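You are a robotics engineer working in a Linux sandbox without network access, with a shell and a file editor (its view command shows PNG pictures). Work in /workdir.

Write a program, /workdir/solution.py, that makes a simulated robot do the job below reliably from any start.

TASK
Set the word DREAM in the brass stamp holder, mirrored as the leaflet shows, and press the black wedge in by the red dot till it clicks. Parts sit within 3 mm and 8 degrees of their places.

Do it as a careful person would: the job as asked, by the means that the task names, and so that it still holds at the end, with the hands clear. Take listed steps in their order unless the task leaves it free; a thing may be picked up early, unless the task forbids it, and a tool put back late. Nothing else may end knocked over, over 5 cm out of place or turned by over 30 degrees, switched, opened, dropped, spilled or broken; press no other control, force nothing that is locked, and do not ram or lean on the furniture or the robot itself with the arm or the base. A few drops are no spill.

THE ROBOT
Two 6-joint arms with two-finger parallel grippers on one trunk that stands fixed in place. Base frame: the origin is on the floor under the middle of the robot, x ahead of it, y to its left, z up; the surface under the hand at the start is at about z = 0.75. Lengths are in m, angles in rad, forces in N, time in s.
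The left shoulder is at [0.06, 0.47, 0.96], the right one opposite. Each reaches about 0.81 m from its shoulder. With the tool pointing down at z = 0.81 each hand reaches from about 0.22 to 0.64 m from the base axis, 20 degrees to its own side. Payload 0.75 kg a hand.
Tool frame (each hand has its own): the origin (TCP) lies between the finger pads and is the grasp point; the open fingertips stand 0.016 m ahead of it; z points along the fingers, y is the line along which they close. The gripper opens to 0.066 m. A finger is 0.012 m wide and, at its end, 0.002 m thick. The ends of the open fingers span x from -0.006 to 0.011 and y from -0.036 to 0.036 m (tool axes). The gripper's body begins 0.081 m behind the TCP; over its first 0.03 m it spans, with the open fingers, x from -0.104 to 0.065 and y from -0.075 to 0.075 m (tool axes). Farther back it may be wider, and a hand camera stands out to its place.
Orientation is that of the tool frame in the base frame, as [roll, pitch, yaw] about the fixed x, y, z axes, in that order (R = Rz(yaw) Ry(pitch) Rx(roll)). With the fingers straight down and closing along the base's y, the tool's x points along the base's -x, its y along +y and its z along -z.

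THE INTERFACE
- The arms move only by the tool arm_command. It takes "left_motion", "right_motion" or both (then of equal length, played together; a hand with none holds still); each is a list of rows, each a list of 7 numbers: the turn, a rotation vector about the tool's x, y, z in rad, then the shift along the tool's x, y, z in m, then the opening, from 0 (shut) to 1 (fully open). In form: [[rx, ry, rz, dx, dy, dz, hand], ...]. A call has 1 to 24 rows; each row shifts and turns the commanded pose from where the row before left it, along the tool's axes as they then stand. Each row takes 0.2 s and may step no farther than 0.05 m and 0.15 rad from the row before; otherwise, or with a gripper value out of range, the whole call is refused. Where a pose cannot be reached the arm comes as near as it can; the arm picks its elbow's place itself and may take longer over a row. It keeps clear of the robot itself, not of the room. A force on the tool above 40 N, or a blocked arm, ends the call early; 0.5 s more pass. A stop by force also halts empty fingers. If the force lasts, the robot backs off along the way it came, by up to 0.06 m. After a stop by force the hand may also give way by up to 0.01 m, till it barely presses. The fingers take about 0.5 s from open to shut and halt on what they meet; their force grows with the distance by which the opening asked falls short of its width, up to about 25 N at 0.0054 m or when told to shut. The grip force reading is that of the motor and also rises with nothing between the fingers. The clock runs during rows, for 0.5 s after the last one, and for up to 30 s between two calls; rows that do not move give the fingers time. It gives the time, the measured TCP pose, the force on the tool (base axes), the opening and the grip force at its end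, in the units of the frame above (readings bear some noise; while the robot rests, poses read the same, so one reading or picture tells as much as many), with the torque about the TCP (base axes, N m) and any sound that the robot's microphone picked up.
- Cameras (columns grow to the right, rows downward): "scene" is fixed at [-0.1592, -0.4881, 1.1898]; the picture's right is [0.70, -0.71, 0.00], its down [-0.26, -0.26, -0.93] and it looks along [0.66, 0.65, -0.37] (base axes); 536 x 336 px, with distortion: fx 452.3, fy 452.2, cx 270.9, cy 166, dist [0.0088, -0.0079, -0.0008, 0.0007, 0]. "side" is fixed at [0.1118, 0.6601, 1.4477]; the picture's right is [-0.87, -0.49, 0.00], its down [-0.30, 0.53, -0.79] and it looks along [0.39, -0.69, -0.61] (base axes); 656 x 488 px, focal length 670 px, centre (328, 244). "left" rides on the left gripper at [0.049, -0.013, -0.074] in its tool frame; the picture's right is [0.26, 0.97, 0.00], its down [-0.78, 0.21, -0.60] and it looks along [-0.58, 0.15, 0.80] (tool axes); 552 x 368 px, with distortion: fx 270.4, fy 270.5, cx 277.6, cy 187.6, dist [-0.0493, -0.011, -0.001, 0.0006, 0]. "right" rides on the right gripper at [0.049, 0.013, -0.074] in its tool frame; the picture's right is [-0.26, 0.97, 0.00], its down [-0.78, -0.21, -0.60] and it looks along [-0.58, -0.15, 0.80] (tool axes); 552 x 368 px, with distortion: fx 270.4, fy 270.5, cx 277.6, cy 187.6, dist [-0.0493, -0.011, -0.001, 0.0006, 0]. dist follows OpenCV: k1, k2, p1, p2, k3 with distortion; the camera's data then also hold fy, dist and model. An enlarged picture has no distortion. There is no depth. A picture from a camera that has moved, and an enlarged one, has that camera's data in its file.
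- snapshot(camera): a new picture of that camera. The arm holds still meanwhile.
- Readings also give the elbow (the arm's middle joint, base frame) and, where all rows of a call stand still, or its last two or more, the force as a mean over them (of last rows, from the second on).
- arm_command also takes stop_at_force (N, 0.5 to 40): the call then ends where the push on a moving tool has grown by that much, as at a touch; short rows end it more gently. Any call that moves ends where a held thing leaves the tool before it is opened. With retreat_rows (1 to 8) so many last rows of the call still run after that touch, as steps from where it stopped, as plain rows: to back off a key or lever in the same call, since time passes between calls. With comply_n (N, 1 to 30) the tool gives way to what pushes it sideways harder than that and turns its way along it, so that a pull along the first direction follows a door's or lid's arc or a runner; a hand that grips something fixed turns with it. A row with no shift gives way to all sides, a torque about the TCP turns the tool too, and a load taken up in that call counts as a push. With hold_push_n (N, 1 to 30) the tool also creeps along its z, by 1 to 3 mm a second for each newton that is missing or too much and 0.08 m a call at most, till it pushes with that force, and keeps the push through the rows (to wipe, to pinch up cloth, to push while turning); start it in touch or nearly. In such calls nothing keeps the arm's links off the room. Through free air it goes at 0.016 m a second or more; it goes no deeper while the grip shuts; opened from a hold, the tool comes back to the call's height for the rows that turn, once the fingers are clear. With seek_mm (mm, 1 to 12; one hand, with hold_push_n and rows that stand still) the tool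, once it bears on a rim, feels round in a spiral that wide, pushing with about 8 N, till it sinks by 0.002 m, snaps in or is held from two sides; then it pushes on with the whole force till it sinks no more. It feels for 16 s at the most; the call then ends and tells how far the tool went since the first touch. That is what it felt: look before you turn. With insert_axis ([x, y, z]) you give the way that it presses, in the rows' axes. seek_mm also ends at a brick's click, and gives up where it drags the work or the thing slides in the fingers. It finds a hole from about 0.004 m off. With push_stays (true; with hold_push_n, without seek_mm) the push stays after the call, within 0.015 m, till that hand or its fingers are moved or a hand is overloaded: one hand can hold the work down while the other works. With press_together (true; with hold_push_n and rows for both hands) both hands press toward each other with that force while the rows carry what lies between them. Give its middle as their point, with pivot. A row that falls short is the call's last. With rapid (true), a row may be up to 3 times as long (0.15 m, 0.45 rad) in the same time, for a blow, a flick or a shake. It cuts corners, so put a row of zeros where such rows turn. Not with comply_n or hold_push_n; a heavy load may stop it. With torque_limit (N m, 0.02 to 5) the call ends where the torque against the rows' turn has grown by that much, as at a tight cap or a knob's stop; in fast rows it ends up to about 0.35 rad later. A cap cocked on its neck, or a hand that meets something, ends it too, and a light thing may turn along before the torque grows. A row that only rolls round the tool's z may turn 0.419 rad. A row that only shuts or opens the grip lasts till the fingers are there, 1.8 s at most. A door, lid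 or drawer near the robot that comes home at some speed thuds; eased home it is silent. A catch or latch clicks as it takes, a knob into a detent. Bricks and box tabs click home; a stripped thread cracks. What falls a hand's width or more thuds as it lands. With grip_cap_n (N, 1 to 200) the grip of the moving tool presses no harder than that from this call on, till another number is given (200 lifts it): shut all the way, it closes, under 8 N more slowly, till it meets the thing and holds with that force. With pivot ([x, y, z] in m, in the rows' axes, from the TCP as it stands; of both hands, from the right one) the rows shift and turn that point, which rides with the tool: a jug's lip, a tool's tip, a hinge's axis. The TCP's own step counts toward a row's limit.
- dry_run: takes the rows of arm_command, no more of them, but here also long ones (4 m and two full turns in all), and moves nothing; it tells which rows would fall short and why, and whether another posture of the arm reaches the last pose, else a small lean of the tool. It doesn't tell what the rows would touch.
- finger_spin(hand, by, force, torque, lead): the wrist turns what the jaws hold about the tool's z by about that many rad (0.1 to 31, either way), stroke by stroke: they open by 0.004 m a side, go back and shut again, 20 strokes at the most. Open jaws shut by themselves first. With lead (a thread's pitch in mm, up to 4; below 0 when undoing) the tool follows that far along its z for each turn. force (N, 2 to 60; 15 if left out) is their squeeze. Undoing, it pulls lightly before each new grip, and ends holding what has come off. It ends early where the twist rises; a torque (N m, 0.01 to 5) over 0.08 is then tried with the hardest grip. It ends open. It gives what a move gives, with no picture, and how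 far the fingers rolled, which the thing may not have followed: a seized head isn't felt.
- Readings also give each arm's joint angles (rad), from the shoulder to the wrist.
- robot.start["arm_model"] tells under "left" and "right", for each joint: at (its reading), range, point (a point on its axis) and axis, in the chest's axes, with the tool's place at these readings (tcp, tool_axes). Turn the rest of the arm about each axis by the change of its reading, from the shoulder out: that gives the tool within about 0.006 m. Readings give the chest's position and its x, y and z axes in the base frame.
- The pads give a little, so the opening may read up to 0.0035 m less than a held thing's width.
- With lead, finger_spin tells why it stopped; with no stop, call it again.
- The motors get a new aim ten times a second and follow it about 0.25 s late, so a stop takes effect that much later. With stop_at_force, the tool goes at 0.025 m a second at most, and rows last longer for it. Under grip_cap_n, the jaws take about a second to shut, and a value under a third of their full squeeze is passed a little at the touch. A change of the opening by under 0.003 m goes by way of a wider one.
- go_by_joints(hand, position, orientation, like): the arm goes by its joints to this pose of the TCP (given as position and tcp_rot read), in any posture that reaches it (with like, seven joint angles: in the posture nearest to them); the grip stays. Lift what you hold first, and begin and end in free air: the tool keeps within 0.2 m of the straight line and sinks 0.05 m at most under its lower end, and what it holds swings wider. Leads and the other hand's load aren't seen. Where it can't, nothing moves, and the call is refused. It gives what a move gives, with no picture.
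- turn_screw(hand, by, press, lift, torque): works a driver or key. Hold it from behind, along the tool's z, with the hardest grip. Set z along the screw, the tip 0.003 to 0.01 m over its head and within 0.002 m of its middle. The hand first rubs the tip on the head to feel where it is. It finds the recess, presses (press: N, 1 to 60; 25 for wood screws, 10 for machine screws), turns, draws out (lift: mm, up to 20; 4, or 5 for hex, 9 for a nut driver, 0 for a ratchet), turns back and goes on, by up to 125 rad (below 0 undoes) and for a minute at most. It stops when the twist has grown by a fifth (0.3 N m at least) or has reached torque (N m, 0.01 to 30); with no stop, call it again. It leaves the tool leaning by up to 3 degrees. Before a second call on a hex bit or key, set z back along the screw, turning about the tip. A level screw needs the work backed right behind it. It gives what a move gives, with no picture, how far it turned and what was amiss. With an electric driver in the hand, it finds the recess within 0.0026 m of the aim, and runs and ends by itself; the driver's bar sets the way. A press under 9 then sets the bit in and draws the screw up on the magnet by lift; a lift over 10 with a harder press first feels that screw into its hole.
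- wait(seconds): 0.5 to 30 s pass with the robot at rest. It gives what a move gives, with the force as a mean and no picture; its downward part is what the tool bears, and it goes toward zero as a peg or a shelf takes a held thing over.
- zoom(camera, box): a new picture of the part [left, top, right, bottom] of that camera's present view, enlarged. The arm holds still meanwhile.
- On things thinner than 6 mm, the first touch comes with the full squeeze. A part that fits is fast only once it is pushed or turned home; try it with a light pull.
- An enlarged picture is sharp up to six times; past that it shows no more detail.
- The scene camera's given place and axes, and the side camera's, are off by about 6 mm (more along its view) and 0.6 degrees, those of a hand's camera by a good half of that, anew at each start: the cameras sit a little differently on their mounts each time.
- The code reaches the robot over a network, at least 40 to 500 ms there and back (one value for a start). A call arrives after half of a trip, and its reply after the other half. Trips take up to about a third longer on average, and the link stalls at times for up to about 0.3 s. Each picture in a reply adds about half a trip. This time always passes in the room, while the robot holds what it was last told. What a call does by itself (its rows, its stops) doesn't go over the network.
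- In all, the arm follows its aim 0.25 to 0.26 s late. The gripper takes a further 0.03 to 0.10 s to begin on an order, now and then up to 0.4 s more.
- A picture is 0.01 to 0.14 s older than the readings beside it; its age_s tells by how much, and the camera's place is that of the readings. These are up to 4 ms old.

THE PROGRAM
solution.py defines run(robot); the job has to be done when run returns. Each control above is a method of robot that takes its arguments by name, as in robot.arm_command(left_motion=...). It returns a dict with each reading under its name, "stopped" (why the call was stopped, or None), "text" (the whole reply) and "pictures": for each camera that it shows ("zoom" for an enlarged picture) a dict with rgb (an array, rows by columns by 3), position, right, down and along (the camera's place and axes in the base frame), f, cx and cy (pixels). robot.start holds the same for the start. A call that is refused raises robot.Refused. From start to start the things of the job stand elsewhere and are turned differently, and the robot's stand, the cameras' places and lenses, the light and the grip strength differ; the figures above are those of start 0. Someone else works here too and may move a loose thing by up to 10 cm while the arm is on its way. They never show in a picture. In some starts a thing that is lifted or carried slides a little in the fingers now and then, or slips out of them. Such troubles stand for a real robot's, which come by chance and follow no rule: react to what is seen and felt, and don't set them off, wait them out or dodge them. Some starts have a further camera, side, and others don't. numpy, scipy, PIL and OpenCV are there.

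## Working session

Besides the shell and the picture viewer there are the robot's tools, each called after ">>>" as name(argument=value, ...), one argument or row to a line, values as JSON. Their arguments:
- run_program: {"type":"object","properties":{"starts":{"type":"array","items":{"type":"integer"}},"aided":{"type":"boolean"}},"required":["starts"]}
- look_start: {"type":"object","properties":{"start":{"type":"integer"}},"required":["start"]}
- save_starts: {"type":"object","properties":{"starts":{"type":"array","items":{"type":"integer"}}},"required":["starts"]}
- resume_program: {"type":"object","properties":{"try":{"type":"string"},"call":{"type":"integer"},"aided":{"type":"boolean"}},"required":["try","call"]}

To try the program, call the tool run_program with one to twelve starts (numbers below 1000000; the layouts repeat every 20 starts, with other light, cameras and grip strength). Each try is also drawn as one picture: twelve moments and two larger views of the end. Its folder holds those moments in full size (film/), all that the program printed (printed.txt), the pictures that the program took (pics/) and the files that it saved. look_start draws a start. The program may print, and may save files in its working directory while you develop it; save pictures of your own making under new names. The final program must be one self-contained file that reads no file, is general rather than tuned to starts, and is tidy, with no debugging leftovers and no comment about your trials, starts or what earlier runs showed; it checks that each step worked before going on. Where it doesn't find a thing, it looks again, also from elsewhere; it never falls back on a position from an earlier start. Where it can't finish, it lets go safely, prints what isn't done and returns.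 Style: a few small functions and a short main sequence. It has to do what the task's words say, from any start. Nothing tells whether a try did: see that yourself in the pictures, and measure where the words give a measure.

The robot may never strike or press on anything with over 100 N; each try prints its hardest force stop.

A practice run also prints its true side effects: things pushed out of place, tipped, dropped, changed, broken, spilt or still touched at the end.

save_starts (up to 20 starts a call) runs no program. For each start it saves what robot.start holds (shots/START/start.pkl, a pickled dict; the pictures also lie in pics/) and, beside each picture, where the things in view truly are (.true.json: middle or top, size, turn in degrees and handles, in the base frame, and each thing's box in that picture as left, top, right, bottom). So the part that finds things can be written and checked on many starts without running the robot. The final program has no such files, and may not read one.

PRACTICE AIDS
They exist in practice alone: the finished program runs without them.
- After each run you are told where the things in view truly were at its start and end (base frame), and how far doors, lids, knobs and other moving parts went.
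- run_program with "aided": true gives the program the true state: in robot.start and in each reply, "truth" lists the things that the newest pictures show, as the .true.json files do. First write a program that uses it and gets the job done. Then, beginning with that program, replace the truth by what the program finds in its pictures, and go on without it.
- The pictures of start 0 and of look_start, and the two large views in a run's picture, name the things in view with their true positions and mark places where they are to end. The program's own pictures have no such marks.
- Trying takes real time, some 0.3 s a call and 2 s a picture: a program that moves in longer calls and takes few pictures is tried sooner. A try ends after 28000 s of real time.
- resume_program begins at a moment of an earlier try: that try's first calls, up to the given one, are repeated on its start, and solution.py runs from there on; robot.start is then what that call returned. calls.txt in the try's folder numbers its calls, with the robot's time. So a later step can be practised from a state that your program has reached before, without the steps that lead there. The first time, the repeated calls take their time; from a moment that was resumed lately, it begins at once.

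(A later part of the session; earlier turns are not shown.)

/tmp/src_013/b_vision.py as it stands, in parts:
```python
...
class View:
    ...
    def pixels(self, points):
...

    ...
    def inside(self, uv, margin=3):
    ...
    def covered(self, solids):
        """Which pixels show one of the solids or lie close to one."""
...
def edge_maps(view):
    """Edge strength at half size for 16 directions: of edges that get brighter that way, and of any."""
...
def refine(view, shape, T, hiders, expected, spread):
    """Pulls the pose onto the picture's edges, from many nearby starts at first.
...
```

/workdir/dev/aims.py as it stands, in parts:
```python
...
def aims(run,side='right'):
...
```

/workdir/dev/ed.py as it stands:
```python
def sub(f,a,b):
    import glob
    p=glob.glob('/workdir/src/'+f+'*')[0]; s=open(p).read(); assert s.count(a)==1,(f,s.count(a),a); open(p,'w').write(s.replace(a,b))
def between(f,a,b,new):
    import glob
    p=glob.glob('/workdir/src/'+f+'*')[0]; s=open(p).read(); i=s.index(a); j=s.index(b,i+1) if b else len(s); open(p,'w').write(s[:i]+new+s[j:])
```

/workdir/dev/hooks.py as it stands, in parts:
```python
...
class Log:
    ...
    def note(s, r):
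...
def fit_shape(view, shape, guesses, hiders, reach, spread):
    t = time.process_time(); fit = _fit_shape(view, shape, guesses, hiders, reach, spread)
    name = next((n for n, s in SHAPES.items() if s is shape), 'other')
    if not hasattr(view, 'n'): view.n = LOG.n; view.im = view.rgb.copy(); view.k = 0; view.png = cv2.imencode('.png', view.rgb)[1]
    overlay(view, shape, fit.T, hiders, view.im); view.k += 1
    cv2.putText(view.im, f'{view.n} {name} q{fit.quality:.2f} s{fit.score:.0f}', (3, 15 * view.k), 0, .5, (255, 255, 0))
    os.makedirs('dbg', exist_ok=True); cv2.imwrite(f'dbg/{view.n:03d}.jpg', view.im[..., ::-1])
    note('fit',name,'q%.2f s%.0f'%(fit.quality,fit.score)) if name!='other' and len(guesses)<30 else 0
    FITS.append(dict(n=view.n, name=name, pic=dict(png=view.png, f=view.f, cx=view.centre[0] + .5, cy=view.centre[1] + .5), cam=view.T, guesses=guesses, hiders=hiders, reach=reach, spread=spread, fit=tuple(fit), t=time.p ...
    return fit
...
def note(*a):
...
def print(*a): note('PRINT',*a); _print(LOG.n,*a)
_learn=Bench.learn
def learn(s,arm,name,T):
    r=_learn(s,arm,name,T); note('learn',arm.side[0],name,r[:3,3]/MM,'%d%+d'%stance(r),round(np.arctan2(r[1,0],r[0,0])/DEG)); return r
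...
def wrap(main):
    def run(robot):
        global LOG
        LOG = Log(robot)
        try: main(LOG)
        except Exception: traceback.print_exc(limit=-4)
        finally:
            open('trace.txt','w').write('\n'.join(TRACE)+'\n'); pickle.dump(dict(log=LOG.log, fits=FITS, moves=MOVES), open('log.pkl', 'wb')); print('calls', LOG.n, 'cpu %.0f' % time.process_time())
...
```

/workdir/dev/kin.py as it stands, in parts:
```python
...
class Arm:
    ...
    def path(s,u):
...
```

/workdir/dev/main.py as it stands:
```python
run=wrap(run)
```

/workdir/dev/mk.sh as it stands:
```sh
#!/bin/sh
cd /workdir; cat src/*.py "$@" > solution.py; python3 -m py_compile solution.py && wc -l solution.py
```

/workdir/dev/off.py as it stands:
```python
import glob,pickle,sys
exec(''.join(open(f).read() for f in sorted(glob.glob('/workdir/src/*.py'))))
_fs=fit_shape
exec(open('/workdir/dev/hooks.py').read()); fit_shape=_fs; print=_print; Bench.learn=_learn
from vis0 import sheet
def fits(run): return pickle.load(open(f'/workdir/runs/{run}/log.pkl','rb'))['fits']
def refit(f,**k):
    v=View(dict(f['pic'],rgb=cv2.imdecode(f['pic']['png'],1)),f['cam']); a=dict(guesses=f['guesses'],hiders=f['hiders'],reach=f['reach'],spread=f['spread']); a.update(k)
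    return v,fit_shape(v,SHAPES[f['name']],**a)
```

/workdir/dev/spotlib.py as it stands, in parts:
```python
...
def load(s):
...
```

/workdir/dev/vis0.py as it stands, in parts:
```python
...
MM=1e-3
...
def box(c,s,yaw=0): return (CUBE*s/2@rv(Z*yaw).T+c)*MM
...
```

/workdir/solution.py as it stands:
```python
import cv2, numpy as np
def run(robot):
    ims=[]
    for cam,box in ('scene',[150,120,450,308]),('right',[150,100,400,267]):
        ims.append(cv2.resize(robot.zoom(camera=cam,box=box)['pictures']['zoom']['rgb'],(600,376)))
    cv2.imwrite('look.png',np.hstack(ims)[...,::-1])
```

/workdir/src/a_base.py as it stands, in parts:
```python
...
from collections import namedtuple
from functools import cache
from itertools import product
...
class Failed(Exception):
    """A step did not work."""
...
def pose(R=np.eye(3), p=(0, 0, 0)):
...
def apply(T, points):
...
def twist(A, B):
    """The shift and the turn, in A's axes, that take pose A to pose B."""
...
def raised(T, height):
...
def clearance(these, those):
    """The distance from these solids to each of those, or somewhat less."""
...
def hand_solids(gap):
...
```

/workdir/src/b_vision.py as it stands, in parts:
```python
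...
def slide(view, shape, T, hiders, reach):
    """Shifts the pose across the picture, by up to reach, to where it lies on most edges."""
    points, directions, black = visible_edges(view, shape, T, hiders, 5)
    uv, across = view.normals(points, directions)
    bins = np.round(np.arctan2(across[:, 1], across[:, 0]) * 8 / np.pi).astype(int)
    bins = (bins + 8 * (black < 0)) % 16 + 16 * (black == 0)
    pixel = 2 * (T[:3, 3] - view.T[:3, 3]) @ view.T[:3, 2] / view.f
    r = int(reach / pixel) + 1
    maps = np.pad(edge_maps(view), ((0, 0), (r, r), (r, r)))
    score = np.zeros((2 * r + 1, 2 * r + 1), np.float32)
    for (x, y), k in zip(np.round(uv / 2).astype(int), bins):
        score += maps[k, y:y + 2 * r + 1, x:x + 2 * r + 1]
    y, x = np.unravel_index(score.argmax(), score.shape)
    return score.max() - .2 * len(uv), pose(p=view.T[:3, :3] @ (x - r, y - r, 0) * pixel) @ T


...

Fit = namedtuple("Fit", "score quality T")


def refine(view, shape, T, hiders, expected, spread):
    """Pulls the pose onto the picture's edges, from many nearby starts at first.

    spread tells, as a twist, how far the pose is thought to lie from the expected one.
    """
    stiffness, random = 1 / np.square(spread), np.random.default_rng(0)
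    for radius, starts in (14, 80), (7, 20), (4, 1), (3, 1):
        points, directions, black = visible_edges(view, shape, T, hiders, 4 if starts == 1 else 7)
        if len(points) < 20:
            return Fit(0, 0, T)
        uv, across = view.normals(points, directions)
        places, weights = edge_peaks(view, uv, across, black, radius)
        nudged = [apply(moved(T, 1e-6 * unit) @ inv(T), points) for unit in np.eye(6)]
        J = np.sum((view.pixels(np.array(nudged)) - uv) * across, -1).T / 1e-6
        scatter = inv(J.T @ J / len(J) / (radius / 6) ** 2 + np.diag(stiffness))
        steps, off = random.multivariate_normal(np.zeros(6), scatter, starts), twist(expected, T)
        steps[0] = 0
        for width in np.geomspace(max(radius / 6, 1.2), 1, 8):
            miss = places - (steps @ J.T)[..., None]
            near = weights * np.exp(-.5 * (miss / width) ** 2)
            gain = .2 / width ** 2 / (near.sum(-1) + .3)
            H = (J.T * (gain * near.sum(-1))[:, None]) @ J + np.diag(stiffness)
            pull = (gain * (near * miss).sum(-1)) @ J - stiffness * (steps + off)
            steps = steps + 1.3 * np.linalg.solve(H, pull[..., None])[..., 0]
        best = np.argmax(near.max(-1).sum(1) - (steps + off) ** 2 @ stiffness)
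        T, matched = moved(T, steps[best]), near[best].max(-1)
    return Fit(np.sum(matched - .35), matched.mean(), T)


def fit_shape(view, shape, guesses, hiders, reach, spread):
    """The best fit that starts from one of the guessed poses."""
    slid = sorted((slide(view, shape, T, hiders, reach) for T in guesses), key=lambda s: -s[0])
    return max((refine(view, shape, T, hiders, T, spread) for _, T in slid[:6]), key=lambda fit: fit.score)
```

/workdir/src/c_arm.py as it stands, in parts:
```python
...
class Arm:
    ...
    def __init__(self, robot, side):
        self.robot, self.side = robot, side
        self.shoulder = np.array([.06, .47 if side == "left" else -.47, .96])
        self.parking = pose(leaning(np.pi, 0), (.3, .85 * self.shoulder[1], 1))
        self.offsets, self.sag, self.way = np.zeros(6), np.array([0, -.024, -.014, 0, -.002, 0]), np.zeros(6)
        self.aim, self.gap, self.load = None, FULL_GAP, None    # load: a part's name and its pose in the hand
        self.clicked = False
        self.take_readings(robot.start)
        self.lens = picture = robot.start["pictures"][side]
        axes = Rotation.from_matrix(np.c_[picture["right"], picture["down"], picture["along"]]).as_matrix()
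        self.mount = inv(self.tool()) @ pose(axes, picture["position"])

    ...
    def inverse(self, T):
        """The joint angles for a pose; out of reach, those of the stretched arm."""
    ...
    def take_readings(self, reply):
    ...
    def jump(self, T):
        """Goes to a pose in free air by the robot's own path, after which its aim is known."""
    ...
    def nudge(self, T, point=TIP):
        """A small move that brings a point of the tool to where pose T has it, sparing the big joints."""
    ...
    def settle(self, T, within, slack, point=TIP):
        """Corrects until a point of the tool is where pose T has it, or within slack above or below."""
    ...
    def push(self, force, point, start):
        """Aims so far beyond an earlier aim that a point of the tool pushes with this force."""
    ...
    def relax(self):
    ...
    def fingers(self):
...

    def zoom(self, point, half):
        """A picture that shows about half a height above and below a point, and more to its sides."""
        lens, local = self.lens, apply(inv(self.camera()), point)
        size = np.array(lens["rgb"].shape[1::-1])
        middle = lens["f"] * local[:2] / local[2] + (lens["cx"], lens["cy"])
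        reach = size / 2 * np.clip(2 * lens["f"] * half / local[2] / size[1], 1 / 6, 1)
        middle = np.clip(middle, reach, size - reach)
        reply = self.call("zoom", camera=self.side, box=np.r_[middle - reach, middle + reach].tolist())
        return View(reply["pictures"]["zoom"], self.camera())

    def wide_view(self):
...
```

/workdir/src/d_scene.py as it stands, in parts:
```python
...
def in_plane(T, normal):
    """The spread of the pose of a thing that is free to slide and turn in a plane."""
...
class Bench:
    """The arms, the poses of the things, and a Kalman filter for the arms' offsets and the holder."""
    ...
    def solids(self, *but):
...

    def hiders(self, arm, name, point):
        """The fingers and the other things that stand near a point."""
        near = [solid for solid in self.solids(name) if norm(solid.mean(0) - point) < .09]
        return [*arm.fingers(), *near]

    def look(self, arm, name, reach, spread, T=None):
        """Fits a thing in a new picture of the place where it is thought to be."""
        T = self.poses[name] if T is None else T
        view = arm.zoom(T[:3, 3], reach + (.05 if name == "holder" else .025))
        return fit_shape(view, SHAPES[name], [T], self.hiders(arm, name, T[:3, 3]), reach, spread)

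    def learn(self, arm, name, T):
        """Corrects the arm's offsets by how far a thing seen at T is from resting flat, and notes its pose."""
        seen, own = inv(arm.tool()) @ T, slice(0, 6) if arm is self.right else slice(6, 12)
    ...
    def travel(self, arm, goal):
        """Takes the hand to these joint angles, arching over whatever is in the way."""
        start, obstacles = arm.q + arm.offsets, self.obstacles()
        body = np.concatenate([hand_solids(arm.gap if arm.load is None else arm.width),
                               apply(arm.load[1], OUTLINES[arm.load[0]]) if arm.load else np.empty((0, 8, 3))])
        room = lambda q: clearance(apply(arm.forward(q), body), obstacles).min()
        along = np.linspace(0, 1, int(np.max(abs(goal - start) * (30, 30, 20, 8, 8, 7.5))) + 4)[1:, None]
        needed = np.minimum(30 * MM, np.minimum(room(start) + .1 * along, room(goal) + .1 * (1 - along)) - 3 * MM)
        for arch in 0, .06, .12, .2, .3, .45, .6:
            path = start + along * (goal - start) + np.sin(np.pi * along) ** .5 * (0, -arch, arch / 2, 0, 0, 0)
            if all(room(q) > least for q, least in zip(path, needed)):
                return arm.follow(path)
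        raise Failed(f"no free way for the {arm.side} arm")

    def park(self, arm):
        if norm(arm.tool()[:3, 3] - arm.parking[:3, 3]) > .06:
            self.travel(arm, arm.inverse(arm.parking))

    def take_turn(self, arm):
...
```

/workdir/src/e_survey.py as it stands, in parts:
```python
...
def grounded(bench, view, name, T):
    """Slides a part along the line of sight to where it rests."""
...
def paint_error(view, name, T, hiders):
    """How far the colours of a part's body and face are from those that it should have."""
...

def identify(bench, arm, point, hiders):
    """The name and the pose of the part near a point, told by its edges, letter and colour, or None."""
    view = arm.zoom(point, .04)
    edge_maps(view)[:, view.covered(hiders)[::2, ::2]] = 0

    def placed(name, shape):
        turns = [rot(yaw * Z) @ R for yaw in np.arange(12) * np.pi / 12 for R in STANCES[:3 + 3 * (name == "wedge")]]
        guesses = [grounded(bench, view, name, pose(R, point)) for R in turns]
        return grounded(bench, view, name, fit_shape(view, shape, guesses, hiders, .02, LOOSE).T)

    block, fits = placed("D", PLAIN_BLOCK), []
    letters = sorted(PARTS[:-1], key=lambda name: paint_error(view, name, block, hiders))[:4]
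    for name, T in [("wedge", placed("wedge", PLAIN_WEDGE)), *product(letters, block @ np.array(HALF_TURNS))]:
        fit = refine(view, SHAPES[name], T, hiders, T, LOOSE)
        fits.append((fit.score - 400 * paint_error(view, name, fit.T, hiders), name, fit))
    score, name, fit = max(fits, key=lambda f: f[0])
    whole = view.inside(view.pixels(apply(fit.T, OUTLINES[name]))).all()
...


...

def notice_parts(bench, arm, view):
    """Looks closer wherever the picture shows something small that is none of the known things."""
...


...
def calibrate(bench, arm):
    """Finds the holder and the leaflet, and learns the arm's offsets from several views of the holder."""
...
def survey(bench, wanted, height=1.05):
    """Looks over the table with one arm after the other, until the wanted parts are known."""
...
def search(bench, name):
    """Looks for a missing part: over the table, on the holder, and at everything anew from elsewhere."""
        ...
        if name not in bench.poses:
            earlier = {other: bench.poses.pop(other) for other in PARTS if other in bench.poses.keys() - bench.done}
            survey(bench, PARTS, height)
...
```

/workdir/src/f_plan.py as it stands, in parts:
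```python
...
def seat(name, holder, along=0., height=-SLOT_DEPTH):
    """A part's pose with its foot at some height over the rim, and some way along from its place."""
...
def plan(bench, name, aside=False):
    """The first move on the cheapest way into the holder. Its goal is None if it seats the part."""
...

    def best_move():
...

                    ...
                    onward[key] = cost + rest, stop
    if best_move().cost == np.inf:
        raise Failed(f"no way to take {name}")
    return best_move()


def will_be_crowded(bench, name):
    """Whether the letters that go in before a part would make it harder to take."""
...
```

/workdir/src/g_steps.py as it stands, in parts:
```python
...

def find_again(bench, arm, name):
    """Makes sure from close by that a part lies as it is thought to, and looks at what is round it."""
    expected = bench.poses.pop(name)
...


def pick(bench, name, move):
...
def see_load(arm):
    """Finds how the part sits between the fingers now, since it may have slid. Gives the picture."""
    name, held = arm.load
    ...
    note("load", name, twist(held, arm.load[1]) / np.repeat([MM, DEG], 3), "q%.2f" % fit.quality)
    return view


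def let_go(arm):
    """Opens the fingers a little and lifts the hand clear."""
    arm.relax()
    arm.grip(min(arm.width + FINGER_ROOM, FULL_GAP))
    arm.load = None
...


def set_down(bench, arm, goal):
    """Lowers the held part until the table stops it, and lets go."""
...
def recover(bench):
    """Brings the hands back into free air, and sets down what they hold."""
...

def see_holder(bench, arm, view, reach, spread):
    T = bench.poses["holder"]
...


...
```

```bash
cd /workdir && grep -n " R " runs/014_start5/trace.txt | head -12 | cut -d: -f2 | tr '\n' ';'; cat > /tmp/e.py <<'E'
import sys; sys.path.insert(0,'dev')
from ed import *
sub('b','''Fit = namedtuple("Fit", "score quality T")
''','''class Fit(namedtuple("Fit", "T count quality")):
    """A pose, the number of edge points in sight, and how well they lie on edges, from 0 to 1."""

    def score(self, par=.35):
        return self.count * (self.quality - par)
''')
sub('b','return Fit(0, 0, T)','return Fit(T, 0, 0)')
sub('b','return Fit(np.sum(matched - .35), matched.mean(), T)','return Fit(T, len(matched), matched.mean())')
sub('b','key=lambda fit: fit.score)','key=Fit.score)')
sub('b','''    score = np.zeros((2 * r + 1, 2 * r + 1), np.float32)
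''','''    shifts = np.linspace(-1, 1, 2 * r + 1, dtype=np.float32) ** 2
    score = -.04 * len(uv) * (shifts + shifts[:, None])
''')
between('d','    def hiders','    def learn','''    def hiders(self, arm, name, point):
        """The fingers, what they hold, and the other things that stand near a point."""
        near = [solid for solid in self.solids(name) if norm(solid.mean(0) - point) < .09]
        return [*arm.fingers(), *apply(arm.tool(), arm.load_solids()), *near]

    def look(self, arm, name, reach, spread, *guesses):
        """Fits a thing in a new picture of the place where it is thought to be."""
        guesses = guesses or [self.poses[name]]
        middle = guesses[0][:3, 3]
        view = arm.zoom(middle, reach + (.05 if name == "holder" else .025))
        return fit_shape(view, SHAPES[name], guesses, self.hiders(arm, name, middle), reach, spread)

''')
between('d','        body = np.concatenate','        room =','''        body = np.concatenate([hand_solids(arm.width if arm.load else arm.gap), arm.load_solids()])
''')
sub('c','''    def zoom(self''','''    def load_solids(self):
        return apply(self.load[1], OUTLINES[self.load[0]]) if self.load else np.empty((0, 8, 3))

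    def zoom(self''')
between('e','def identify','def notice_parts','''def identify(bench, arm, point):
    """The name and the fit of the part near a point, told by its edges, letter and colour, or None."""
    view, hiders = arm.zoom(point, .04), np.array(bench.hiders(arm, None, point))
    beside = clearance(box(1, 1, -30, 0)[None] + point, hiders) > 0
    edge_maps(view)[:, view.covered(hiders[beside])[::2, ::2]] = 0

    def placed(name, shape, stances):
        turns = [rot(yaw * Z) @ STANCES[k] for yaw in np.arange(12) * np.pi / 12 for k in stances]
        guesses = [grounded(bench, view, name, pose(R, point)) for R in turns]
        return grounded(bench, view, name, fit_shape(view, shape, guesses, hiders, .02, LOOSE).T)

    refined = lambda name, T: refine(view, SHAPES[name], T, hiders, LOOSE)
    wedges = [refined("wedge", placed("wedge", PLAIN_WEDGE, stances)) for stances in ([0], [2, 4], [5])]
    block = placed("D", PLAIN_BLOCK, [0, 1, 2])
    letters = sorted(PARTS[:-1], key=lambda name: paint_error(view, name, block, hiders))[:4]
    fits = [(name, refined(name, block @ turn)) for name, turn in product(letters, HALF_TURNS)]
    fits.append(("wedge", max(wedges, key=lambda fit: fit.score(.58))))
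    scores = [fit.score() - 400 * paint_error(view, name, fit.T, hiders) for name, fit in fits]
    name, fit = fits[np.argmax(scores)]
    whole = view.inside(view.pixels(apply(fit.T, OUTLINES[name]))).all()
    note("identify", name, max(scores), "q%.2f" % fit.quality, whole, fit.T[:3, 3] / MM)
    return (name, fit) if whole and max(scores) > 25 and fit.quality > .55 else (None, None)


def notice(bench, arm, point):
    """Notes the part near a point. What is upside down or was seen elsewhere has to fit well."""
    name, fit = identify(bench, arm, point)
    if name and name not in bench.done:
        likely = name not in bench.poses and fit.T[2, 2] > -.5
        room = clearance(apply(fit.T, OUTLINES[name]), bench.solids(name, "holder")).min()
        if room > -4 * MM and (likely or fit.quality > .7):
            bench.learn(arm, name, fit.T)


''')
sub('b','def refine(view, shape, T, hiders, expected, spread):','def refine(view, shape, T, hiders, spread):')
sub('b','''    spread tells, as a twist, how far the pose is thought to lie from the expected one.
    """
    stiffness, random =''','''    spread tells, as a twist, how far off the given pose is thought to be.
    """
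    expected, stiffness, random = T,''')
sub('b','refine(view, shape, T, hiders, T, spread)','refine(view, shape, T, hiders, spread)')

between('g','def find_again','    for other in','''def find_again(bench, name, move):
    """Makes sure from close by that a part lies as it is thought to, and looks at what is round it."""
    arm, expected = move.arm, bench.poses.pop(name)
    found, fit = identify(bench, arm, expected[:3, 3])
    if found != name:
        notice_parts(bench, arm, arm.wide_view())
        raise Failed(f"{name} is no longer where it was")
    alike = name == "wedge" or (move.goal is not None and expected[2, 2] < .9)    # either way round will do
    T = min(fit.T @ np.array(HALF_TURNS[:1 + alike]), key=lambda T: norm(twist(expected, T)[3:]))
    bench.learn(arm, name, T)
''')
sub('g','find_again(bench, arm, name)\n    arm.gap','find_again(bench, name, move)\n    arm.gap')
between('g','def see_holder','def run(','''def see_holder(bench, arm, reach, spread):
    fit = bench.look(arm, "holder", reach, spread)
    if fit.quality < FAIR_FIT:
        raise Failed("the holder is not where it was")
    return fit.T


def insert(bench, arm):
    """Lowers the held part into the slot a little off its place, slides it home and pushes it down.

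    Lengths are in mm here, and tell where the part's foot is: along from its place, and over the rim.
    """
    name = arm.load[0]
    entry, home = (1, -2.5) if name == "wedge" else (-4, .5)
    tool = lambda along, height: seat(name, holder, along * MM, height * MM) @ inv(arm.load[1])
    foot = lambda: apply(arm.load[1], -SIZES[name][2] / 2 * Z)
    depth = lambda: -apply(inv(holder) @ arm.tool(), foot())[2] / MM
    where = lambda: (apply(inv(holder) @ arm.tool(), foot()) - STEPS[name] * X) / MM    # note
    holder, arm.clicked = bench.poses["holder"], False
    bench.travel(arm, arm.inverse(tool(-9, 45)))
    see_load(arm)
    holder = bench.learn(arm, "holder", see_holder(bench, arm, .012, TIGHT))
    for _ in range(6):
        arm.move(tool(-9, 26))
        arm.settle(tool(-9, 26), 3 * MM, 5 * MM, foot())
        arm.settle(tool(-8, 10), 1.5 * MM, 4 * MM, foot())
        see_load(arm)
        holder = see_holder(bench, arm, .004, in_plane(holder, Z))
        arm.settle(tool(entry, 3), .6 * MM, 3 * MM, foot())
        note("above", name, where())
        for height in -5, -7:
            arm.nudge(tool(entry, height), foot())
        note("in", name, where())
        if depth() > 3:
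            arm.settle(tool(home, -7), 1 * MM, 2.5 * MM, foot())
            note("slid", name, where())
            for _ in range(2):
                if depth() < 10.5:
                    arm.nudge(tool(home, -12), foot())
            note("down", name, where())
        if arm.clicked or depth() > 8 and (name != "wedge" or press(arm, foot())):
            return
        arm.relax()
        arm.move(raised(arm.tool(), 15 * MM))
    raise Failed(f"{name} does not go home")


def press(arm, point):
    """Presses the held wedge down, harder and harder, and tells whether it clicks."""
    start = arm.aim
    for force in 3, 6, 9, 12:
        if not arm.clicked:
            arm.push(-force * Z, point, start)
            note("push", force, arm.tool()[:3, 3] / MM, arm.clicked)
    return arm.clicked


def check_letter(bench, arm, name):
    """Makes sure by a new picture that a letter stands in its place, and the right way round."""
    T = seat(name, see_holder(bench, arm, .008, TIGHT))
    fit = bench.look(arm, name, .01, TIGHT, T, T @ HALF_TURNS[1])
    off = twist(T, fit.T)
    note("sits", name, off / np.repeat([MM, DEG], 3), "q%.2f" % fit.quality)
    if fit.quality < FAIR_FIT or norm(off[:3]) > 7 * MM or norm(off[3:]) > 10 * DEG:
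        if fit.quality > .6:
            bench.learn(arm, name, fit.T)
        raise Failed(f"{name} does not sit right")


# ---------------------------------------------------------------- the job

def bring(bench, name, aside):
    """Takes a part into the holder, or only aside, setting it down on the way as often as needed."""
    for _ in range(4):
        search(bench, name)
        move = plan(bench, name, aside)
        note("move", name, move)
        pick(bench, name, move)
        if move.goal is None:
            break
        set_down(bench, move.arm, move.goal)
        if aside:
            return
    else:
        raise Failed(f"{name} can't be turned the right way")
    insert(bench, move.arm)
    let_go(move.arm)
    if name != "wedge":
        check_letter(bench, move.arm, name)
    elif not move.arm.clicked:
        raise Failed("the wedge came out again")
    bench.poses[name] = seat(name, bench.poses["holder"])
    bench.done.append(name)


def handle(bench, name, aside=False):
    """Brings a part, with new tries if that goes wrong."""
    for failures in range(8):
        try:
            if failures:
                recover(bench)
            if failures in (3, 6):
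                look_round(bench)
            return bring(bench, name, aside)
        except Failed as trouble:
            print("Trying again:", trouble)
    raise Failed(f"{name} would not go into its place")


def look_round(bench):
    for arm in bench.left, bench.right:
        calibrate(bench, arm)
    survey(bench, PARTS)


''')
sub('g','''Finds how the part sits between the fingers now, since it may have slid. Gives the picture.''','Finds how the part sits between the fingers now, since it may have slid.')
sub('g','''    return view


def let_go''','''

def let_go''')
sub('f','''    if best_move().cost == np.inf:
''','''    if best_move().cost == np.inf:
        del bench.poses[name]
''')
E
python3 /tmp/e.py; sed -i 's/fit.quality,fit.score)/fit.quality,fit.score())/; s/s{fit.score:.0f}/s{fit.score():.0f}/; s/fit=tuple(fit)/fit=(fit.score(),fit.quality,fit.T)/; s/len(guesses)<30/len(guesses)<40/' dev/hooks.py
cat >> dev/hooks.py <<'E'
_fl=find_leaflet
def find_leaflet(bench,arm,view):
    _fl(bench,arm,view); T=bench.poses.get('leaflet')
    if T is not None: note('learn leaflet',T[:2,3]/MM,round(np.arctan2(T[1,0],T[0,0])/DEG),float(bench.leaflet_score))
E
sed -i 's/return identify(B,A,o\[.point.\],B.hiders(A,None,o\[.point.\])),/r=identify(B,A,o["point"]); return (r[0],r[1] and r[1].T),/' dev/t28.py; sed -i 's/^_fs=fit_shape/_fs=fit_shape/; s/Bench.learn=_learn$/Bench.learn=_learn; note=lambda *a:0; find_leaflet=_fl/' dev/off.py; head -8 dev/spotlib.py | cut -c1-160; python3 dev/t28.py | head -3
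```

```text
40 learn r R [ 453.2 -102.2  769.3] 2+1 66;82 move R right c1.1 at [ 0.454 -0.101] h156 l0 -> [ 0.33 -0.24];84 learn r R [ 458.1 -102.6  774. ] 2+1 66;87 fit R q0.10 s-83;87 PRINT Trying again;95 learn r R [ 444.  -199.1  769.9] 2+1 58;95 move R right c0.1 at [ 0.444 -0.199] h-122 l20 -> seat;97 learn r R [ 444.6 -199.3  775.5] 2+1 58;101 fit R q0.77 s187;103 fit R q0.74 s171;103 held R [ 0.1 -1.3  0.3  1.7  6.5 -5.7];107 fit R q0.84 s148;import sys; sys.path.insert(0,'dev')
from off import *
from truth import truth
class Rb: pass
STARTS=(103,106,112,114,116,117,118,119)
def mkview(o): return View(dict(o['pic'],rgb=cv2.imdecode(o['pic']['png'],1)),o['cam'])
def load(s):
    tr={t['name'].split()[0]:t for t in truth(s%20).values()}
140
t 1.6902477519214292
(103, 64) R -> None e0 a0 0.036; (106, 72) A -> None e0 a0 0.034; (112, 12) A -> None e0 a0 0.184; (114, 28) wedge -> None e0 a0 0.041; (114, 34) D -> E e0 a0 0.109; (114, 40) wedge -> None e0 a0 0.047; (116, 34) E -> None e0 a0 0.130; (117, 16) wedge -> None e0 a0 0.036; (117, 61) M -> M e5 a178 0.032; (118, 64) R -> None e0 a0 0.039; (119, 9) E -> None e0 a0 0.023; (119, 29) E -> None e0 a0 0.046; (119, 33) D -> None e0 a0 0.079; 
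```

```bash
cd /workdir && sed -n '/^def recover/,/^# ---/p' src/g_steps.py | head -20; sed -n '/^def run/,$p' src/g_steps.py; grep -c "note(" src/*.py
```

```text
def recover(bench):
    """Brings the hands back into free air, and sets down what they hold."""
    for arm in bench.arms:
        low = arm.tool()[2, 3] < RIM + .04
        if holds(arm) and not arm.clicked:
            arm.move(raised(arm.tool(), .04 * low))
        elif low or arm.load:
            let_go(arm)
        arm.jump(arm.tool())
        if arm.load:
            set_down(bench, arm, place_for_load(bench, arm))


# ---------------------------------------------------------------- seating parts
def run(robot):
    bench = Bench(robot)
    try:
        for arm in bench.arms:
            arm.jump(arm.parking)
        look_round(bench)
        for name in STEPS:
            if name in bench.poses and will_be_crowded(bench, name):
                handle(bench, name, aside=True)
        for name in STEPS:
            handle(bench, name)
        for arm in bench.arms:
            bench.park(arm)
    except Failed as trouble:
        print(f"Not done: {', '.join(name for name in STEPS if name not in bench.done) or 'parking'} ({trouble})")
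src/a_base.py:0
src/b_vision.py:0
src/c_arm.py:0
src/d_scene.py:0
src/e_survey.py:1
src/f_plan.py:0
src/g_steps.py:9
```

```bash
cd /workdir && python3 - <<'E'
import sys; sys.path.insert(0,'dev')
from ed import *
between('g','def run(',None,'''def give_up(bench, trouble):
    print(f"Not done: {', '.join(name for name in STEPS if name not in bench.done) or 'parking the arms'} ({trouble})")
    for _ in range(3):
        with suppress(Failed):
            recover(bench)
            return bench.park(*bench.arms)


def run(robot):
    bench = Bench(robot)
    try:
        for arm in bench.arms:
            arm.jump(arm.parking)
        look_round(bench)
        for name in STEPS:
            if name in bench.poses and will_be_crowded(bench, name):
                handle(bench, name, aside=True)
        for name in STEPS:
            handle(bench, name)
        bench.park(*bench.arms)
    except Failed as trouble:
        give_up(bench, trouble)
''')
sub('d','''    def park(self, arm):
        if norm(arm.tool()[:3, 3] - arm.parking[:3, 3]) > .06:
            self.travel(arm, arm.inverse(arm.parking))
''','''    def park(self, *arms):
        for arm in arms:
            if norm(arm.tool()[:3, 3] - arm.parking[:3, 3]) > .06:
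                self.travel(arm, arm.inverse(arm.parking))
''')
sub('a','from functools','from contextlib import suppress\nfrom functools')
sub('c','''        self.aim, self.gap, self.load = None, FULL_GAP, None    # load: a part's name and its pose in the hand
        self.clicked = False
        self.take_readings(robot.start)
''','''        self.gap, self.clicked, self.load = FULL_GAP, False, None    # load: a part's name and its pose in the hand
        self.take_readings(robot.start)
        self.aim = self.q
''')
E
cat > dev/sum.sh <<'E'
#!/bin/sh
# one line per run: moves, entries, sits
for r in /workdir/runs/$1*; do echo "== $(basename $r)"; python3 - $r <<'P'
import sys,re
o=[]
for l in open(sys.argv[1]+'/trace.txt'):
    w=l.replace('[','').replace(']','').split()
    if w[1]=='move': o.append(f"|{w[0]} {w[2][0]}{w[3][0]}{w[9][1:]}"+('' if w[11]=='seat' else '>'))
    elif w[1]=='above': o.append('^')
    elif w[1]=='down': o.append(f'({float(w[3]):.0f},{float(w[5]):.0f})')
    elif w[1]=='sits': o.append(f's{w[3]}')
    elif w[1]=='push': o.append('p'+w[2])
    elif w[1]=='PRINT' and w[2]=='Trying': o.append('!')
    elif w[1]=='PRINT' and w[2]=='SOUND': o.append(w[-1].strip("'"))
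print(' '.join(o))
P
done
E
chmod +x dev/sum.sh; dev/mk.sh dev/hooks.py dev/main.py
```

```text
1246 solution.py
```

>>> run_program(
  starts=[10,3,6,16,17],
)

```text
start 10: the program ran to its end; ended at 735 s after 370 calls; force stops 0; side effects: none; picture: runs/016_start10/film.png
truly, at the start (base frame, m): pink letter block middle [0.327, -0.047, 0.765], turned -24.0 degrees; yellow letter block middle [0.408, -0.13, 0.773], turned -151.0 degrees; green letter block middle [0.484, -0.146, 0.773], turned 5.0 degrees; blue letter block middle [0.456, 0.036, 0.773], turned -164.0 degrees; purple letter block middle [0.532, 0.14, 0.773], turned -9.0 degrees; locking wedge middle [0.468, -0.097, 0.771], turned -159.0 degrees; orange letter block middle [0.46, 0.115, 0.773], turned -90.0 degrees; brass stamp holder middle [0.505, -0.01, 0.77], turned -90.0 degrees; red letter block middle [0.545, -0.195, 0.773], turned -90.0 degrees; lettering board middle [0.505, -0.01, 0.757], turned -90.0 degrees; teal letter block middle [0.545, 0.175, 0.773], turned 90.0 degrees
truly, at the end (base frame, m): pink letter block middle [0.507, -0.046, 0.785], turned -90.0 degrees; yellow letter block middle [0.507, -0.03, 0.785], turned -90.0 degrees; green letter block middle [0.507, -0.014, 0.785], turned -90.0 degrees; blue letter block middle [0.506, 0.002, 0.785], turned -90.0 degrees; purple letter block middle [0.507, 0.019, 0.785], turned -90.0 degrees; locking wedge middle [0.507, 0.034, 0.784], turned 91.0 degrees; orange letter block middle [0.461, 0.117, 0.773], turned -90.0 degrees; red letter block middle [0.546, -0.193, 0.773], turned -90.0 degrees; teal letter block middle [0.546, 0.177, 0.773], turned 90.0 degrees
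292 SOUND ['heard: thud']
292 Trying again: stopped in row 12 (right hand): the held thing left the tool; the commanded pose is now the measured one
365 SOUND ['heard: snap']
370 calls 370 cpu 97

start 3: the program ran to its end; ended at 710 s after 377 calls; force stops 0; side effects: none; picture: runs/016_start3/film.png
truly, at the start (base frame, m): pink letter block middle [0.367, -0.182, 0.765], turned 64.0 degrees; yellow letter block middle [0.378, 0.061, 0.76], turned -100.0 degrees; green letter block middle [0.502, -0.26, 0.765], turned -96.0 degrees; blue letter block middle [0.636, 0.113, 0.765], turned 120.0 degrees; purple letter block middle [0.41, -0.124, 0.773], turned -124.0 degrees; locking wedge middle [0.322, -0.058, 0.763], turned -142.0 degrees; orange letter block middle [0.46, 0.115, 0.773], turned -90.0 degrees; brass stamp holder middle [0.505, -0.01, 0.77], turned -90.0 degrees; red letter block middle [0.545, -0.195, 0.773], turned -90.0 degrees; lettering board middle [0.505, -0.01, 0.757], turned -90.0 degrees; teal letter block middle [0.545, 0.175, 0.773], turned 90.0 degrees
truly, at the end (base frame, m): pink letter block middle [0.504, -0.048, 0.785], turned -90.0 degrees; yellow letter block middle [0.505, -0.032, 0.785], turned -90.0 degrees; green letter block middle [0.504, -0.016, 0.785], turned -90.0 degrees; blue letter block middle [0.504, 0.0, 0.785], turned -90.0 degrees; purple letter block middle [0.504, 0.016, 0.785], turned -90.0 degrees; locking wedge middle [0.504, 0.032, 0.784], turned -91.0 degrees; red letter block middle [0.545, -0.195, 0.773], turned -90.0 degrees; orange letter block middle [0.46, 0.115, 0.773], turned -90.0 degrees; teal letter block middle [0.545, 0.175, 0.773], turned 90.0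 degrees
53 Trying again: D is no longer where it was
372 SOUND ['heard: snap']
377 calls 377 cpu 135

start 6: the program ran to its end; ended at 539 s after 305 calls; force stops 0; side effects: none; picture: runs/016_start6/film.png
truly, at the start (base frame, m): pink letter block middle [0.396, -0.011, 0.765], turned -137.0 degrees; yellow letter block middle [0.678, -0.212, 0.765], turned 66.0 degrees; green letter block middle [0.418, 0.074, 0.765], turned -93.0 degrees; blue letter block middle [0.43, -0.085, 0.76], turned -81.0 degrees; purple letter block middle [0.55, -0.17, 0.773], turned -167.0 degrees; locking wedge middle [0.473, -0.15, 0.771], turned -71.0 degrees; orange letter block middle [0.51, 0.065, 0.773], turned -90.0 degrees; teal letter block middle [0.595, 0.125, 0.773], turned 90.0 degrees; brass stamp holder middle [0.555, -0.06, 0.77], turned -90.0 degrees; lettering board middle [0.555, -0.06, 0.757], turned -90.0 degrees; red letter block middle [0.595, -0.245, 0.773], turned -90.0 degrees
truly, at the end (base frame, m): pink letter block middle [0.555, -0.098, 0.785], turned -90.0 degrees; yellow letter block middle [0.555, -0.082, 0.785], turned -90.0 degrees; green letter block middle [0.555, -0.066, 0.785], turned -90.0 degrees; blue letter block middle [0.554, -0.05, 0.785], turned -90.0 degrees; purple letter block middle [0.555, -0.034, 0.785], turned -90.0 degrees; locking wedge middle [0.555, -0.019, 0.784], turned -89.0 degrees; red letter block middle [0.595, -0.245, 0.773], turned -90.0 degrees
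300 SOUND ['heard: snap']
305 calls 305 cpu 91

start 16: the program ran to its end; ended at 918 s after 500 calls; force stops 0; side effects: none; picture: runs/016_start16/film.png
truly, at the start (base frame, m): pink letter block middle [0.532, -0.26, 0.758], turned 4.0 degrees; yellow letter block middle [0.512, 0.21, 0.773], turned 59.0 degrees; green letter block middle [0.366, -0.229, 0.765], turned 34.0 degrees; blue letter block middle [0.55, -0.044, 0.773], turned -110.0 degrees; purple letter block middle [0.321, -0.07, 0.765], turned 39.0 degrees; locking wedge middle [0.375, 0.005, 0.763], turned -105.0 degrees; orange letter block middle [0.46, 0.115, 0.773], turned -90.0 degrees; brass stamp holder middle [0.505, -0.01, 0.77], turned -90.0 degrees; lettering board middle [0.505, -0.01, 0.757], turned -90.0 degrees; teal letter block middle [0.545, 0.175, 0.773], turned 90.0 degrees; red letter block middle [0.545, -0.195, 0.773], turned -90.0 degrees; stamp leaflet middle [0.777, 0.019, 0.883], turned -100.0 degrees
truly, at the end (base frame, m): pink letter block middle [0.504, -0.048, 0.785], turned -90.0 degrees; yellow letter block middle [0.505, -0.032, 0.785], turned -90.0 degrees; green letter block middle [0.504, -0.016, 0.785], turned -90.0 degrees; blue letter block middle [0.505, 0.0, 0.785], turned -90.0 degrees; purple letter block middle [0.505, 0.016, 0.785], turned -90.0 degrees; locking wedge middle [0.505, 0.032, 0.784], turned -91.0 degrees; red letter block middle [0.545, -0.195, 0.773], turned -90.0 degrees; orange letter block middle [0.46, 0.115, 0.773], turned -90.0 degrees; teal letter block middle [0.545, 0.175, 0.773], turned 90.0 degrees
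75 Trying again: D lies otherwise than it did
226 Trying again: A is not between the fingers
382 SOUND ['heard: snap']
383 SOUND ['heard: pop']
385 Trying again: the wedge came out again
425 Trying again: wedge is no longer where it was
495 SOUND ['heard: snap']
500 calls 500 cpu 147

start 17: the program ran to its end; ended at 536 s after 308 calls; force stops 0; side effects: none; picture: runs/016_start17/film.png
truly, at the start (base frame, m): pink letter block middle [0.412, -0.209, 0.773], turned 127.0 degrees; yellow letter block middle [0.326, -0.095, 0.765], turned -102.0 degrees; green letter block middle [0.368, -0.045, 0.765], turned -99.0 degrees; blue letter block middle [0.517, 0.199, 0.765], turned -145.0 degrees; purple letter block middle [0.441, -0.158, 0.773], turned -164.0 degrees; locking wedge middle [0.388, -0.169, 0.756], turned 70.0 degrees; orange letter block middle [0.46, 0.015, 0.773], turned -90.0 degrees; teal letter block middle [0.545, 0.075, 0.773], turned 90.0 degrees; brass stamp holder middle [0.505, -0.11, 0.77], turned -90.0 degrees; lettering board middle [0.505, -0.11, 0.757], turned -90.0 degrees; red letter block middle [0.545, -0.295, 0.773], turned -90.0 degrees
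truly, at the end (base frame, m): pink letter block middle [0.506, -0.148, 0.785], turned -90.0 degrees; yellow letter block middle [0.505, -0.132, 0.785], turned -90.0 degrees; green letter block middle [0.505, -0.116, 0.785], turned -90.0 degrees; blue letter block middle [0.505, -0.1, 0.785], turned -90.0 degrees; purple letter block middle [0.505, -0.084, 0.785], turned -90.0 degrees; locking wedge middle [0.505, -0.068, 0.784], turned 90.0 degrees; red letter block middle [0.545, -0.295, 0.773], turned -90.0 degrees; slotted stand middle [0.505, 0.63, 0.76], turned -90.0 degrees; brass stamp holder middle [0.505, -0.109, 0.77], turned -90.0 degrees; lettering board middle [0.505, -0.11, 0.757], turned -90.0 degrees
157 Trying again: A is not between the fingers
300 SOUND ['heard: snap']
308 calls 308 cpu 86
```

```bash
cd /workdir && cp -r src /tmp/src_016 && dev/sum.sh 016; t(){ grep -v " fit \| learn \| identify " runs/$1/trace.txt; }; t 016_start10 | tail -22; t 016_start16 | grep "wedge\|push\|SOUND"; python3 dev/t33.py runs/016_start16 378 385 1 | cut -c1-120; python3 dev/aims.py runs/016_start16 378 385
```

```text
== 016_start10
|46 Dr20 ^ (-1,-12) s-1.9 |78 Rr25 ^ (0,-11) s-1.1 |115 Er-0> |141 Er30 ^ (0,-12) s0.9 |176 Ar35 ^ ^ (-2,-9) s-0.4 |235 Ml30 ^ (0,-12) s-1.2 |274 wr45 thud ! |300 wl-20> |323 wr-40 ^ (-2,-8) snap p3
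== 016_start16
|49 Ar20> |68 Dr-45 ! |80 Dr40> |104 Dr20 ^ ^ (-0,-12) s0. |152 Rl40 ^ (1,-11) s2.1 |185 Er30 ^ (-1,-10) s-2.8 |219 Ar35 ! |238 Ar35 ^ (1,-12) s1.1 |275 Mr25 ^ ^ (0,-11) s-1.7 |341 wl25 ^ (-1,-10) snap p3 pop ! |422 wl25 ! |463 wl25 ^ (-1,-10) p3 snap p6
== 016_start17
|39 Dr15 ^ (-1,-12) s-0.5 |75 Rr15 ^ (1,-11) s1. |109 Er15 ^ (0,-12) s0.4 |146 Al-0> ! |170 Al-0> |197 Ar15 ^ (0,-12) s-0.4 |235 Mr20 ^ (1,-11) s0.5 |270 wr-40 ^ snap (-1,-10)
== 016_start3
|49 Dr20 ! |62 Dr20 ^ (-1,-11) s0.4 |104 Rl-0> |127 Rl40> |146 Rr25 ^ (-0,-10) s-4.4 |182 Er30 ^ (-0,-12) s-0.3 |216 Al35> |250 Ar35 ^ (0,-12) s1.3 |288 Mr0> |306 Ml30 ^ (0,-12) s1.9 |343 wl25 ^ (-1,-10) snap p3
== 016_start6
|47 Dr25 ^ (0,-11) s0.9 |83 Rr35> |109 Rr30 ^ (0,-11) s0.7 |148 Er30 ^ (0,-12) s0.6 |180 Ar-40> |201 Ar35 ^ (0,-12) s1.3 |236 Mr40 ^ (-0,-11) s1.9 |272 wr45 ^ snap (-2,-12)
264 above M [-4.1  0.1  1.4]
266 in M [ -4.9  -1.3 -11.5]
268 slid M [ 1.3 -0.2 -5.5]
269 down M [  0.4  -0.7 -12.5]
274 sits M [-1.2 -0.4 -0.7 -0.2 -0.6  0.1] q0.87
274 move wedge right c0.6 at [ 0.474 -0.097] h22 l45 -> seat
289 held wedge [-0.4 -0.5 -0.8  1.   3.2  2.4]
292 PRINT SOUND ['heard: thud']
292 PRINT Trying again: stopped in row 12 (right hand): the held thing left the tool; the commanded pose is now the measured one
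300 move wedge left c2.9 at [ 0.436 -0.012] h166 l-20 -> [ 0.33 -0.04]
311 held wedge [-0.8  0.5  0.1  5.1 -3.3 15.5]
315 load wedge [-0.  -0.4  0.8  0.   1.2  0.5] q0.77
323 move wedge right c1.0 at [ 0.332 -0.043] h-60 l-40 -> seat
333 held wedge [  0.2  -0.6  -0.2 -20.2 -39.2  19. ]
338 load wedge [-1.4 -0.2 -2.1 -0.1  6.2 -0.4] q0.80
350 load wedge [ 0.  -0.1  0.1 -0.1  0.3 -0.5] q0.79
355 above wedge [ 0.5 -0.4  0.5]
357 in wedge [ 0.7  0.7 -5.2]
362 slid wedge [ 0.1  1.4 -9.6]
364 down wedge [-2.5  2.5 -8.5]
365 PRINT SOUND ['heard: snap']
365 push 3 [512.3  23.6 803. ] True
341 move wedge left c0.2 at [0.374 0.001] h-105 l25 -> seat
358 held wedge [-0.2 -1.2  1.5 -5.3  2.2 -5.9]
362 load wedge [ 0.2 -0.1 -0.5  0.  -0.4  0.1] q0.80
366 load wedge [ 0.1 -0.   0.   0.  -0.3  0.1] q0.82
372 above wedge [ 0.1 -1.8  2.2]
374 in wedge [ 2.8  0.6 -4.4]
379 slid wedge [-1.  -0.3 -7.6]
381 down wedge [ -0.7  -1.2 -10.5]
382 PRINT SOUND ['heard: snap']
382 push 3 [507.4  36.5 803.3] True
383 PRINT SOUND ['heard: pop']
385 PRINT Trying again: the wedge came out again
422 move wedge left c1.2 at [0.509 0.025] h-91 l25 -> seat
425 PRINT Trying again: wedge is no longer where it was
463 move wedge left c0.9 at [0.508 0.026] h-91 l25 -> seat
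470 held wedge [-0.1  1.3  0.1 -3.6 -3.6 -6.2]
474 load wedge [ 0.1 -0.1 -0.3 -0.  -0.3  0.2] q0.81
478 load wedge [ 0.  -0.1  0.1 -0.  -0.   0.2] q0.81
484 above wedge [ 1.3 -1.   2. ]
486 in wedge [ 1.6  0.4 -6. ]
491 slid wedge [-1.4 -0.8 -8.3]
493 down wedge [ -1.2  -0.2 -10.1]
494 push 3 [506.4  36.8 804.2] False
495 PRINT SOUND ['heard: snap']
495 push 6 [506.6  37.1 803.8] True
378 arm_co [ 304.9 -396.  1019. ] [-0.5  0.6  0.6] 0.0308 
379 arm_co [ 304.9 -396.  1019. ] [ 0.   0.4 -0.4] 0.0308 
380 arm_co [ 304.9 -395.9 1019.1] [0.  0.5 0.2] 0.0308 
381 arm_co [ 304.9 -395.9 1019.1] [ 0.9  1.3 -0.3] 0.0308 
382 arm_co [ 304.9 -395.9 1019.1] [-0.4  0.5 -0.5] 0.0308 snap
383 arm_co [ 304.9 -395.9 1019.1] [ 1.1 -0.1 -0.2] 0.0308 pop
384 arm_co [ 304.9 -395.9 1019.2] [ 0.  -0.7 -0.3] 0.0308 
385 arm_co [ 304.8 -396.  1019.2] [ 0.7  0.4 -0.6] 0.0308 
```

```bash
cd /workdir && cat > dev/rel.py <<'E'
import sys; sys.path.insert(0,'dev')
from aims import *
for run in sorted(glob.glob('runs/'+sys.argv[1]+'*')):
    for side in 'right','left':
        o=aims(run,side)
        for a,b,c in zip(o,o[1:],o[2:]):
            if c['gap']>b['gap']+.008 and b['gap']<.03 and len(b['rows'])<=3 and len(c['rows'])==4:
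                print(run[-2:],side[0],b['n'],'e0',((a['aim']-a['q'])*1e3).round()[:3],'e1',((b['aim']-b['q'])*1e3).round()[:3],'relax',(b['T']-a['T'])[:3,3]/MM,'open',(c['T']-b['T'])[:3,3]/MM,'Fz %.0f %.0f'%(a['F'][2],b['F'][2]))
E
python3 dev/rel.py 016_start1 | grep -v "^17"
```

```text
10 r 74 e0 [ -2.  -2. -12.] e1 [  2. -22. -13.] relax [ 0.   0.4 -0.2] open [ 0.5  0.5 -0.1] Fz 4 2
10 r 111 e0 [-4. -3. -6.] e1 [  2. -19. -21.] relax [-0.1  0.3 -0.1] open [0.  0.  0.2] Fz 4 0
10 r 139 e0 [1. 4. 4.] e1 [ -4. -15.  -8.] relax [-0.6 -0.1  0.1] open [0.1 0.3 0.1] Fz 10 -1
10 r 172 e0 [ -6. -11.   1.] e1 [ -2. -19. -17.] relax [0.3 0.  0. ] open [-0.3 -0.2  0.2] Fz 1 0
10 r 231 e0 [-14.  -0.  -7.] e1 [ -2. -31.  -5.] relax [ 0.   0.4 -0.2] open [1.7 0.2 0.3] Fz 4 -1
10 r 293 e0 [ -63.   89. -274.] e1 [ -73.   69. -255.] relax [0.5 0.4 1. ] open [0.7 0.1 1.4] Fz 0 -1
10 r 366 e0 [33. -1. -6.] e1 [ -2. -27. -10.] relax [0. 0. 0.] open [0.1 0.3 0.5] Fz 9 -1
10 l 270 e0 [ -2.  -8. -13.] e1 [ -1. -24.  -8.] relax [ 0.7 -0.3  2. ] open [0.5 0.1 0. ] Fz 2 -1
10 l 321 e0 [ 5. -2.  5.] e1 [ -2. -25.  -8.] relax [-0.1  0.1  0. ] open [-0.1  0.1  0.1] Fz 6 -0
16 r 66 e0 [ 6.  3. -2.] e1 [  2. -21.  -5.] relax [0.5 0.3 0.1] open [-0.1  0.3  0.1] Fz 15 3
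16 r 102 e0 [ 8.  1. -9.] e1 [  2. -24.  -7.] relax [0.1 0.2 0.1] open [ 1.2  0.6 -0.6] Fz 9 2
16 r 148 e0 [ -8. -13.   2.] e1 [ -0. -25.  -3.] relax [0.3 0.6 1.7] open [-0.2  0.2  0.1] Fz 2 0
16 r 215 e0 [-8. -8. -2.] e1 [ -1. -19. -11.] relax [0.6 2.6 3.1] open [0.2 0.1 0. ] Fz 5 0
16 r 271 e0 [ -8.  -4. -13.] e1 [ -1. -25. -12.] relax [0.3 0.1 0.1] open [ 0.  -0.1 -0.1] Fz 3 0
16 r 337 e0 [-10.  31. -94.] e1 [ -4.   6. -83.] relax [-0.1  0.8 -1. ] open [-0.4 -0.3  0.2] Fz 2 1
16 l 181 e0 [ -5. -13.  -1.] e1 [ -1. -27.  -4.] relax [-0.2  0.4 -0.5] open [ 1.3 -0.4  0.1] Fz 3 0
16 l 383 e0 [22.  2.  2.] e1 [  1. -28.  -6.] relax [ 0.4 -0.4  0. ] open [-0.3 -0.6  0.3] Fz 5 1
16 l 496 e0 [26.  4. 10.] e1 [  2. -24. -15.] relax [ 0.1 -0.2 -0.2] open [-0.3 -0.5  0.4] Fz 8 -3
```

```bash
cd /workdir && python3 - <<'E'
import sys; sys.path.insert(0,'dev')
from ed import *
sub('g','''    """Opens the fingers a little and lifts the hand clear."""
    arm.relax()
''','''    """Opens the fingers a little and lifts the hand clear. A clicked wedge is kept pressed till then."""
    if not arm.clicked:
        arm.relax()
''')
sub('g','''    elif not move.arm.clicked:
        raise Failed("the wedge came out again")
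    bench.poses[name] = seat(name, bench.poses["holder"])
''','''    bench.poses[name] = seat(name, bench.poses["holder"])
    if name == "wedge" and not move.arm.clicked:
        raise Failed("the wedge came loose again")
''')
E
dev/mk.sh dev/hooks.py dev/main.py
```

```text
1247 solution.py
```

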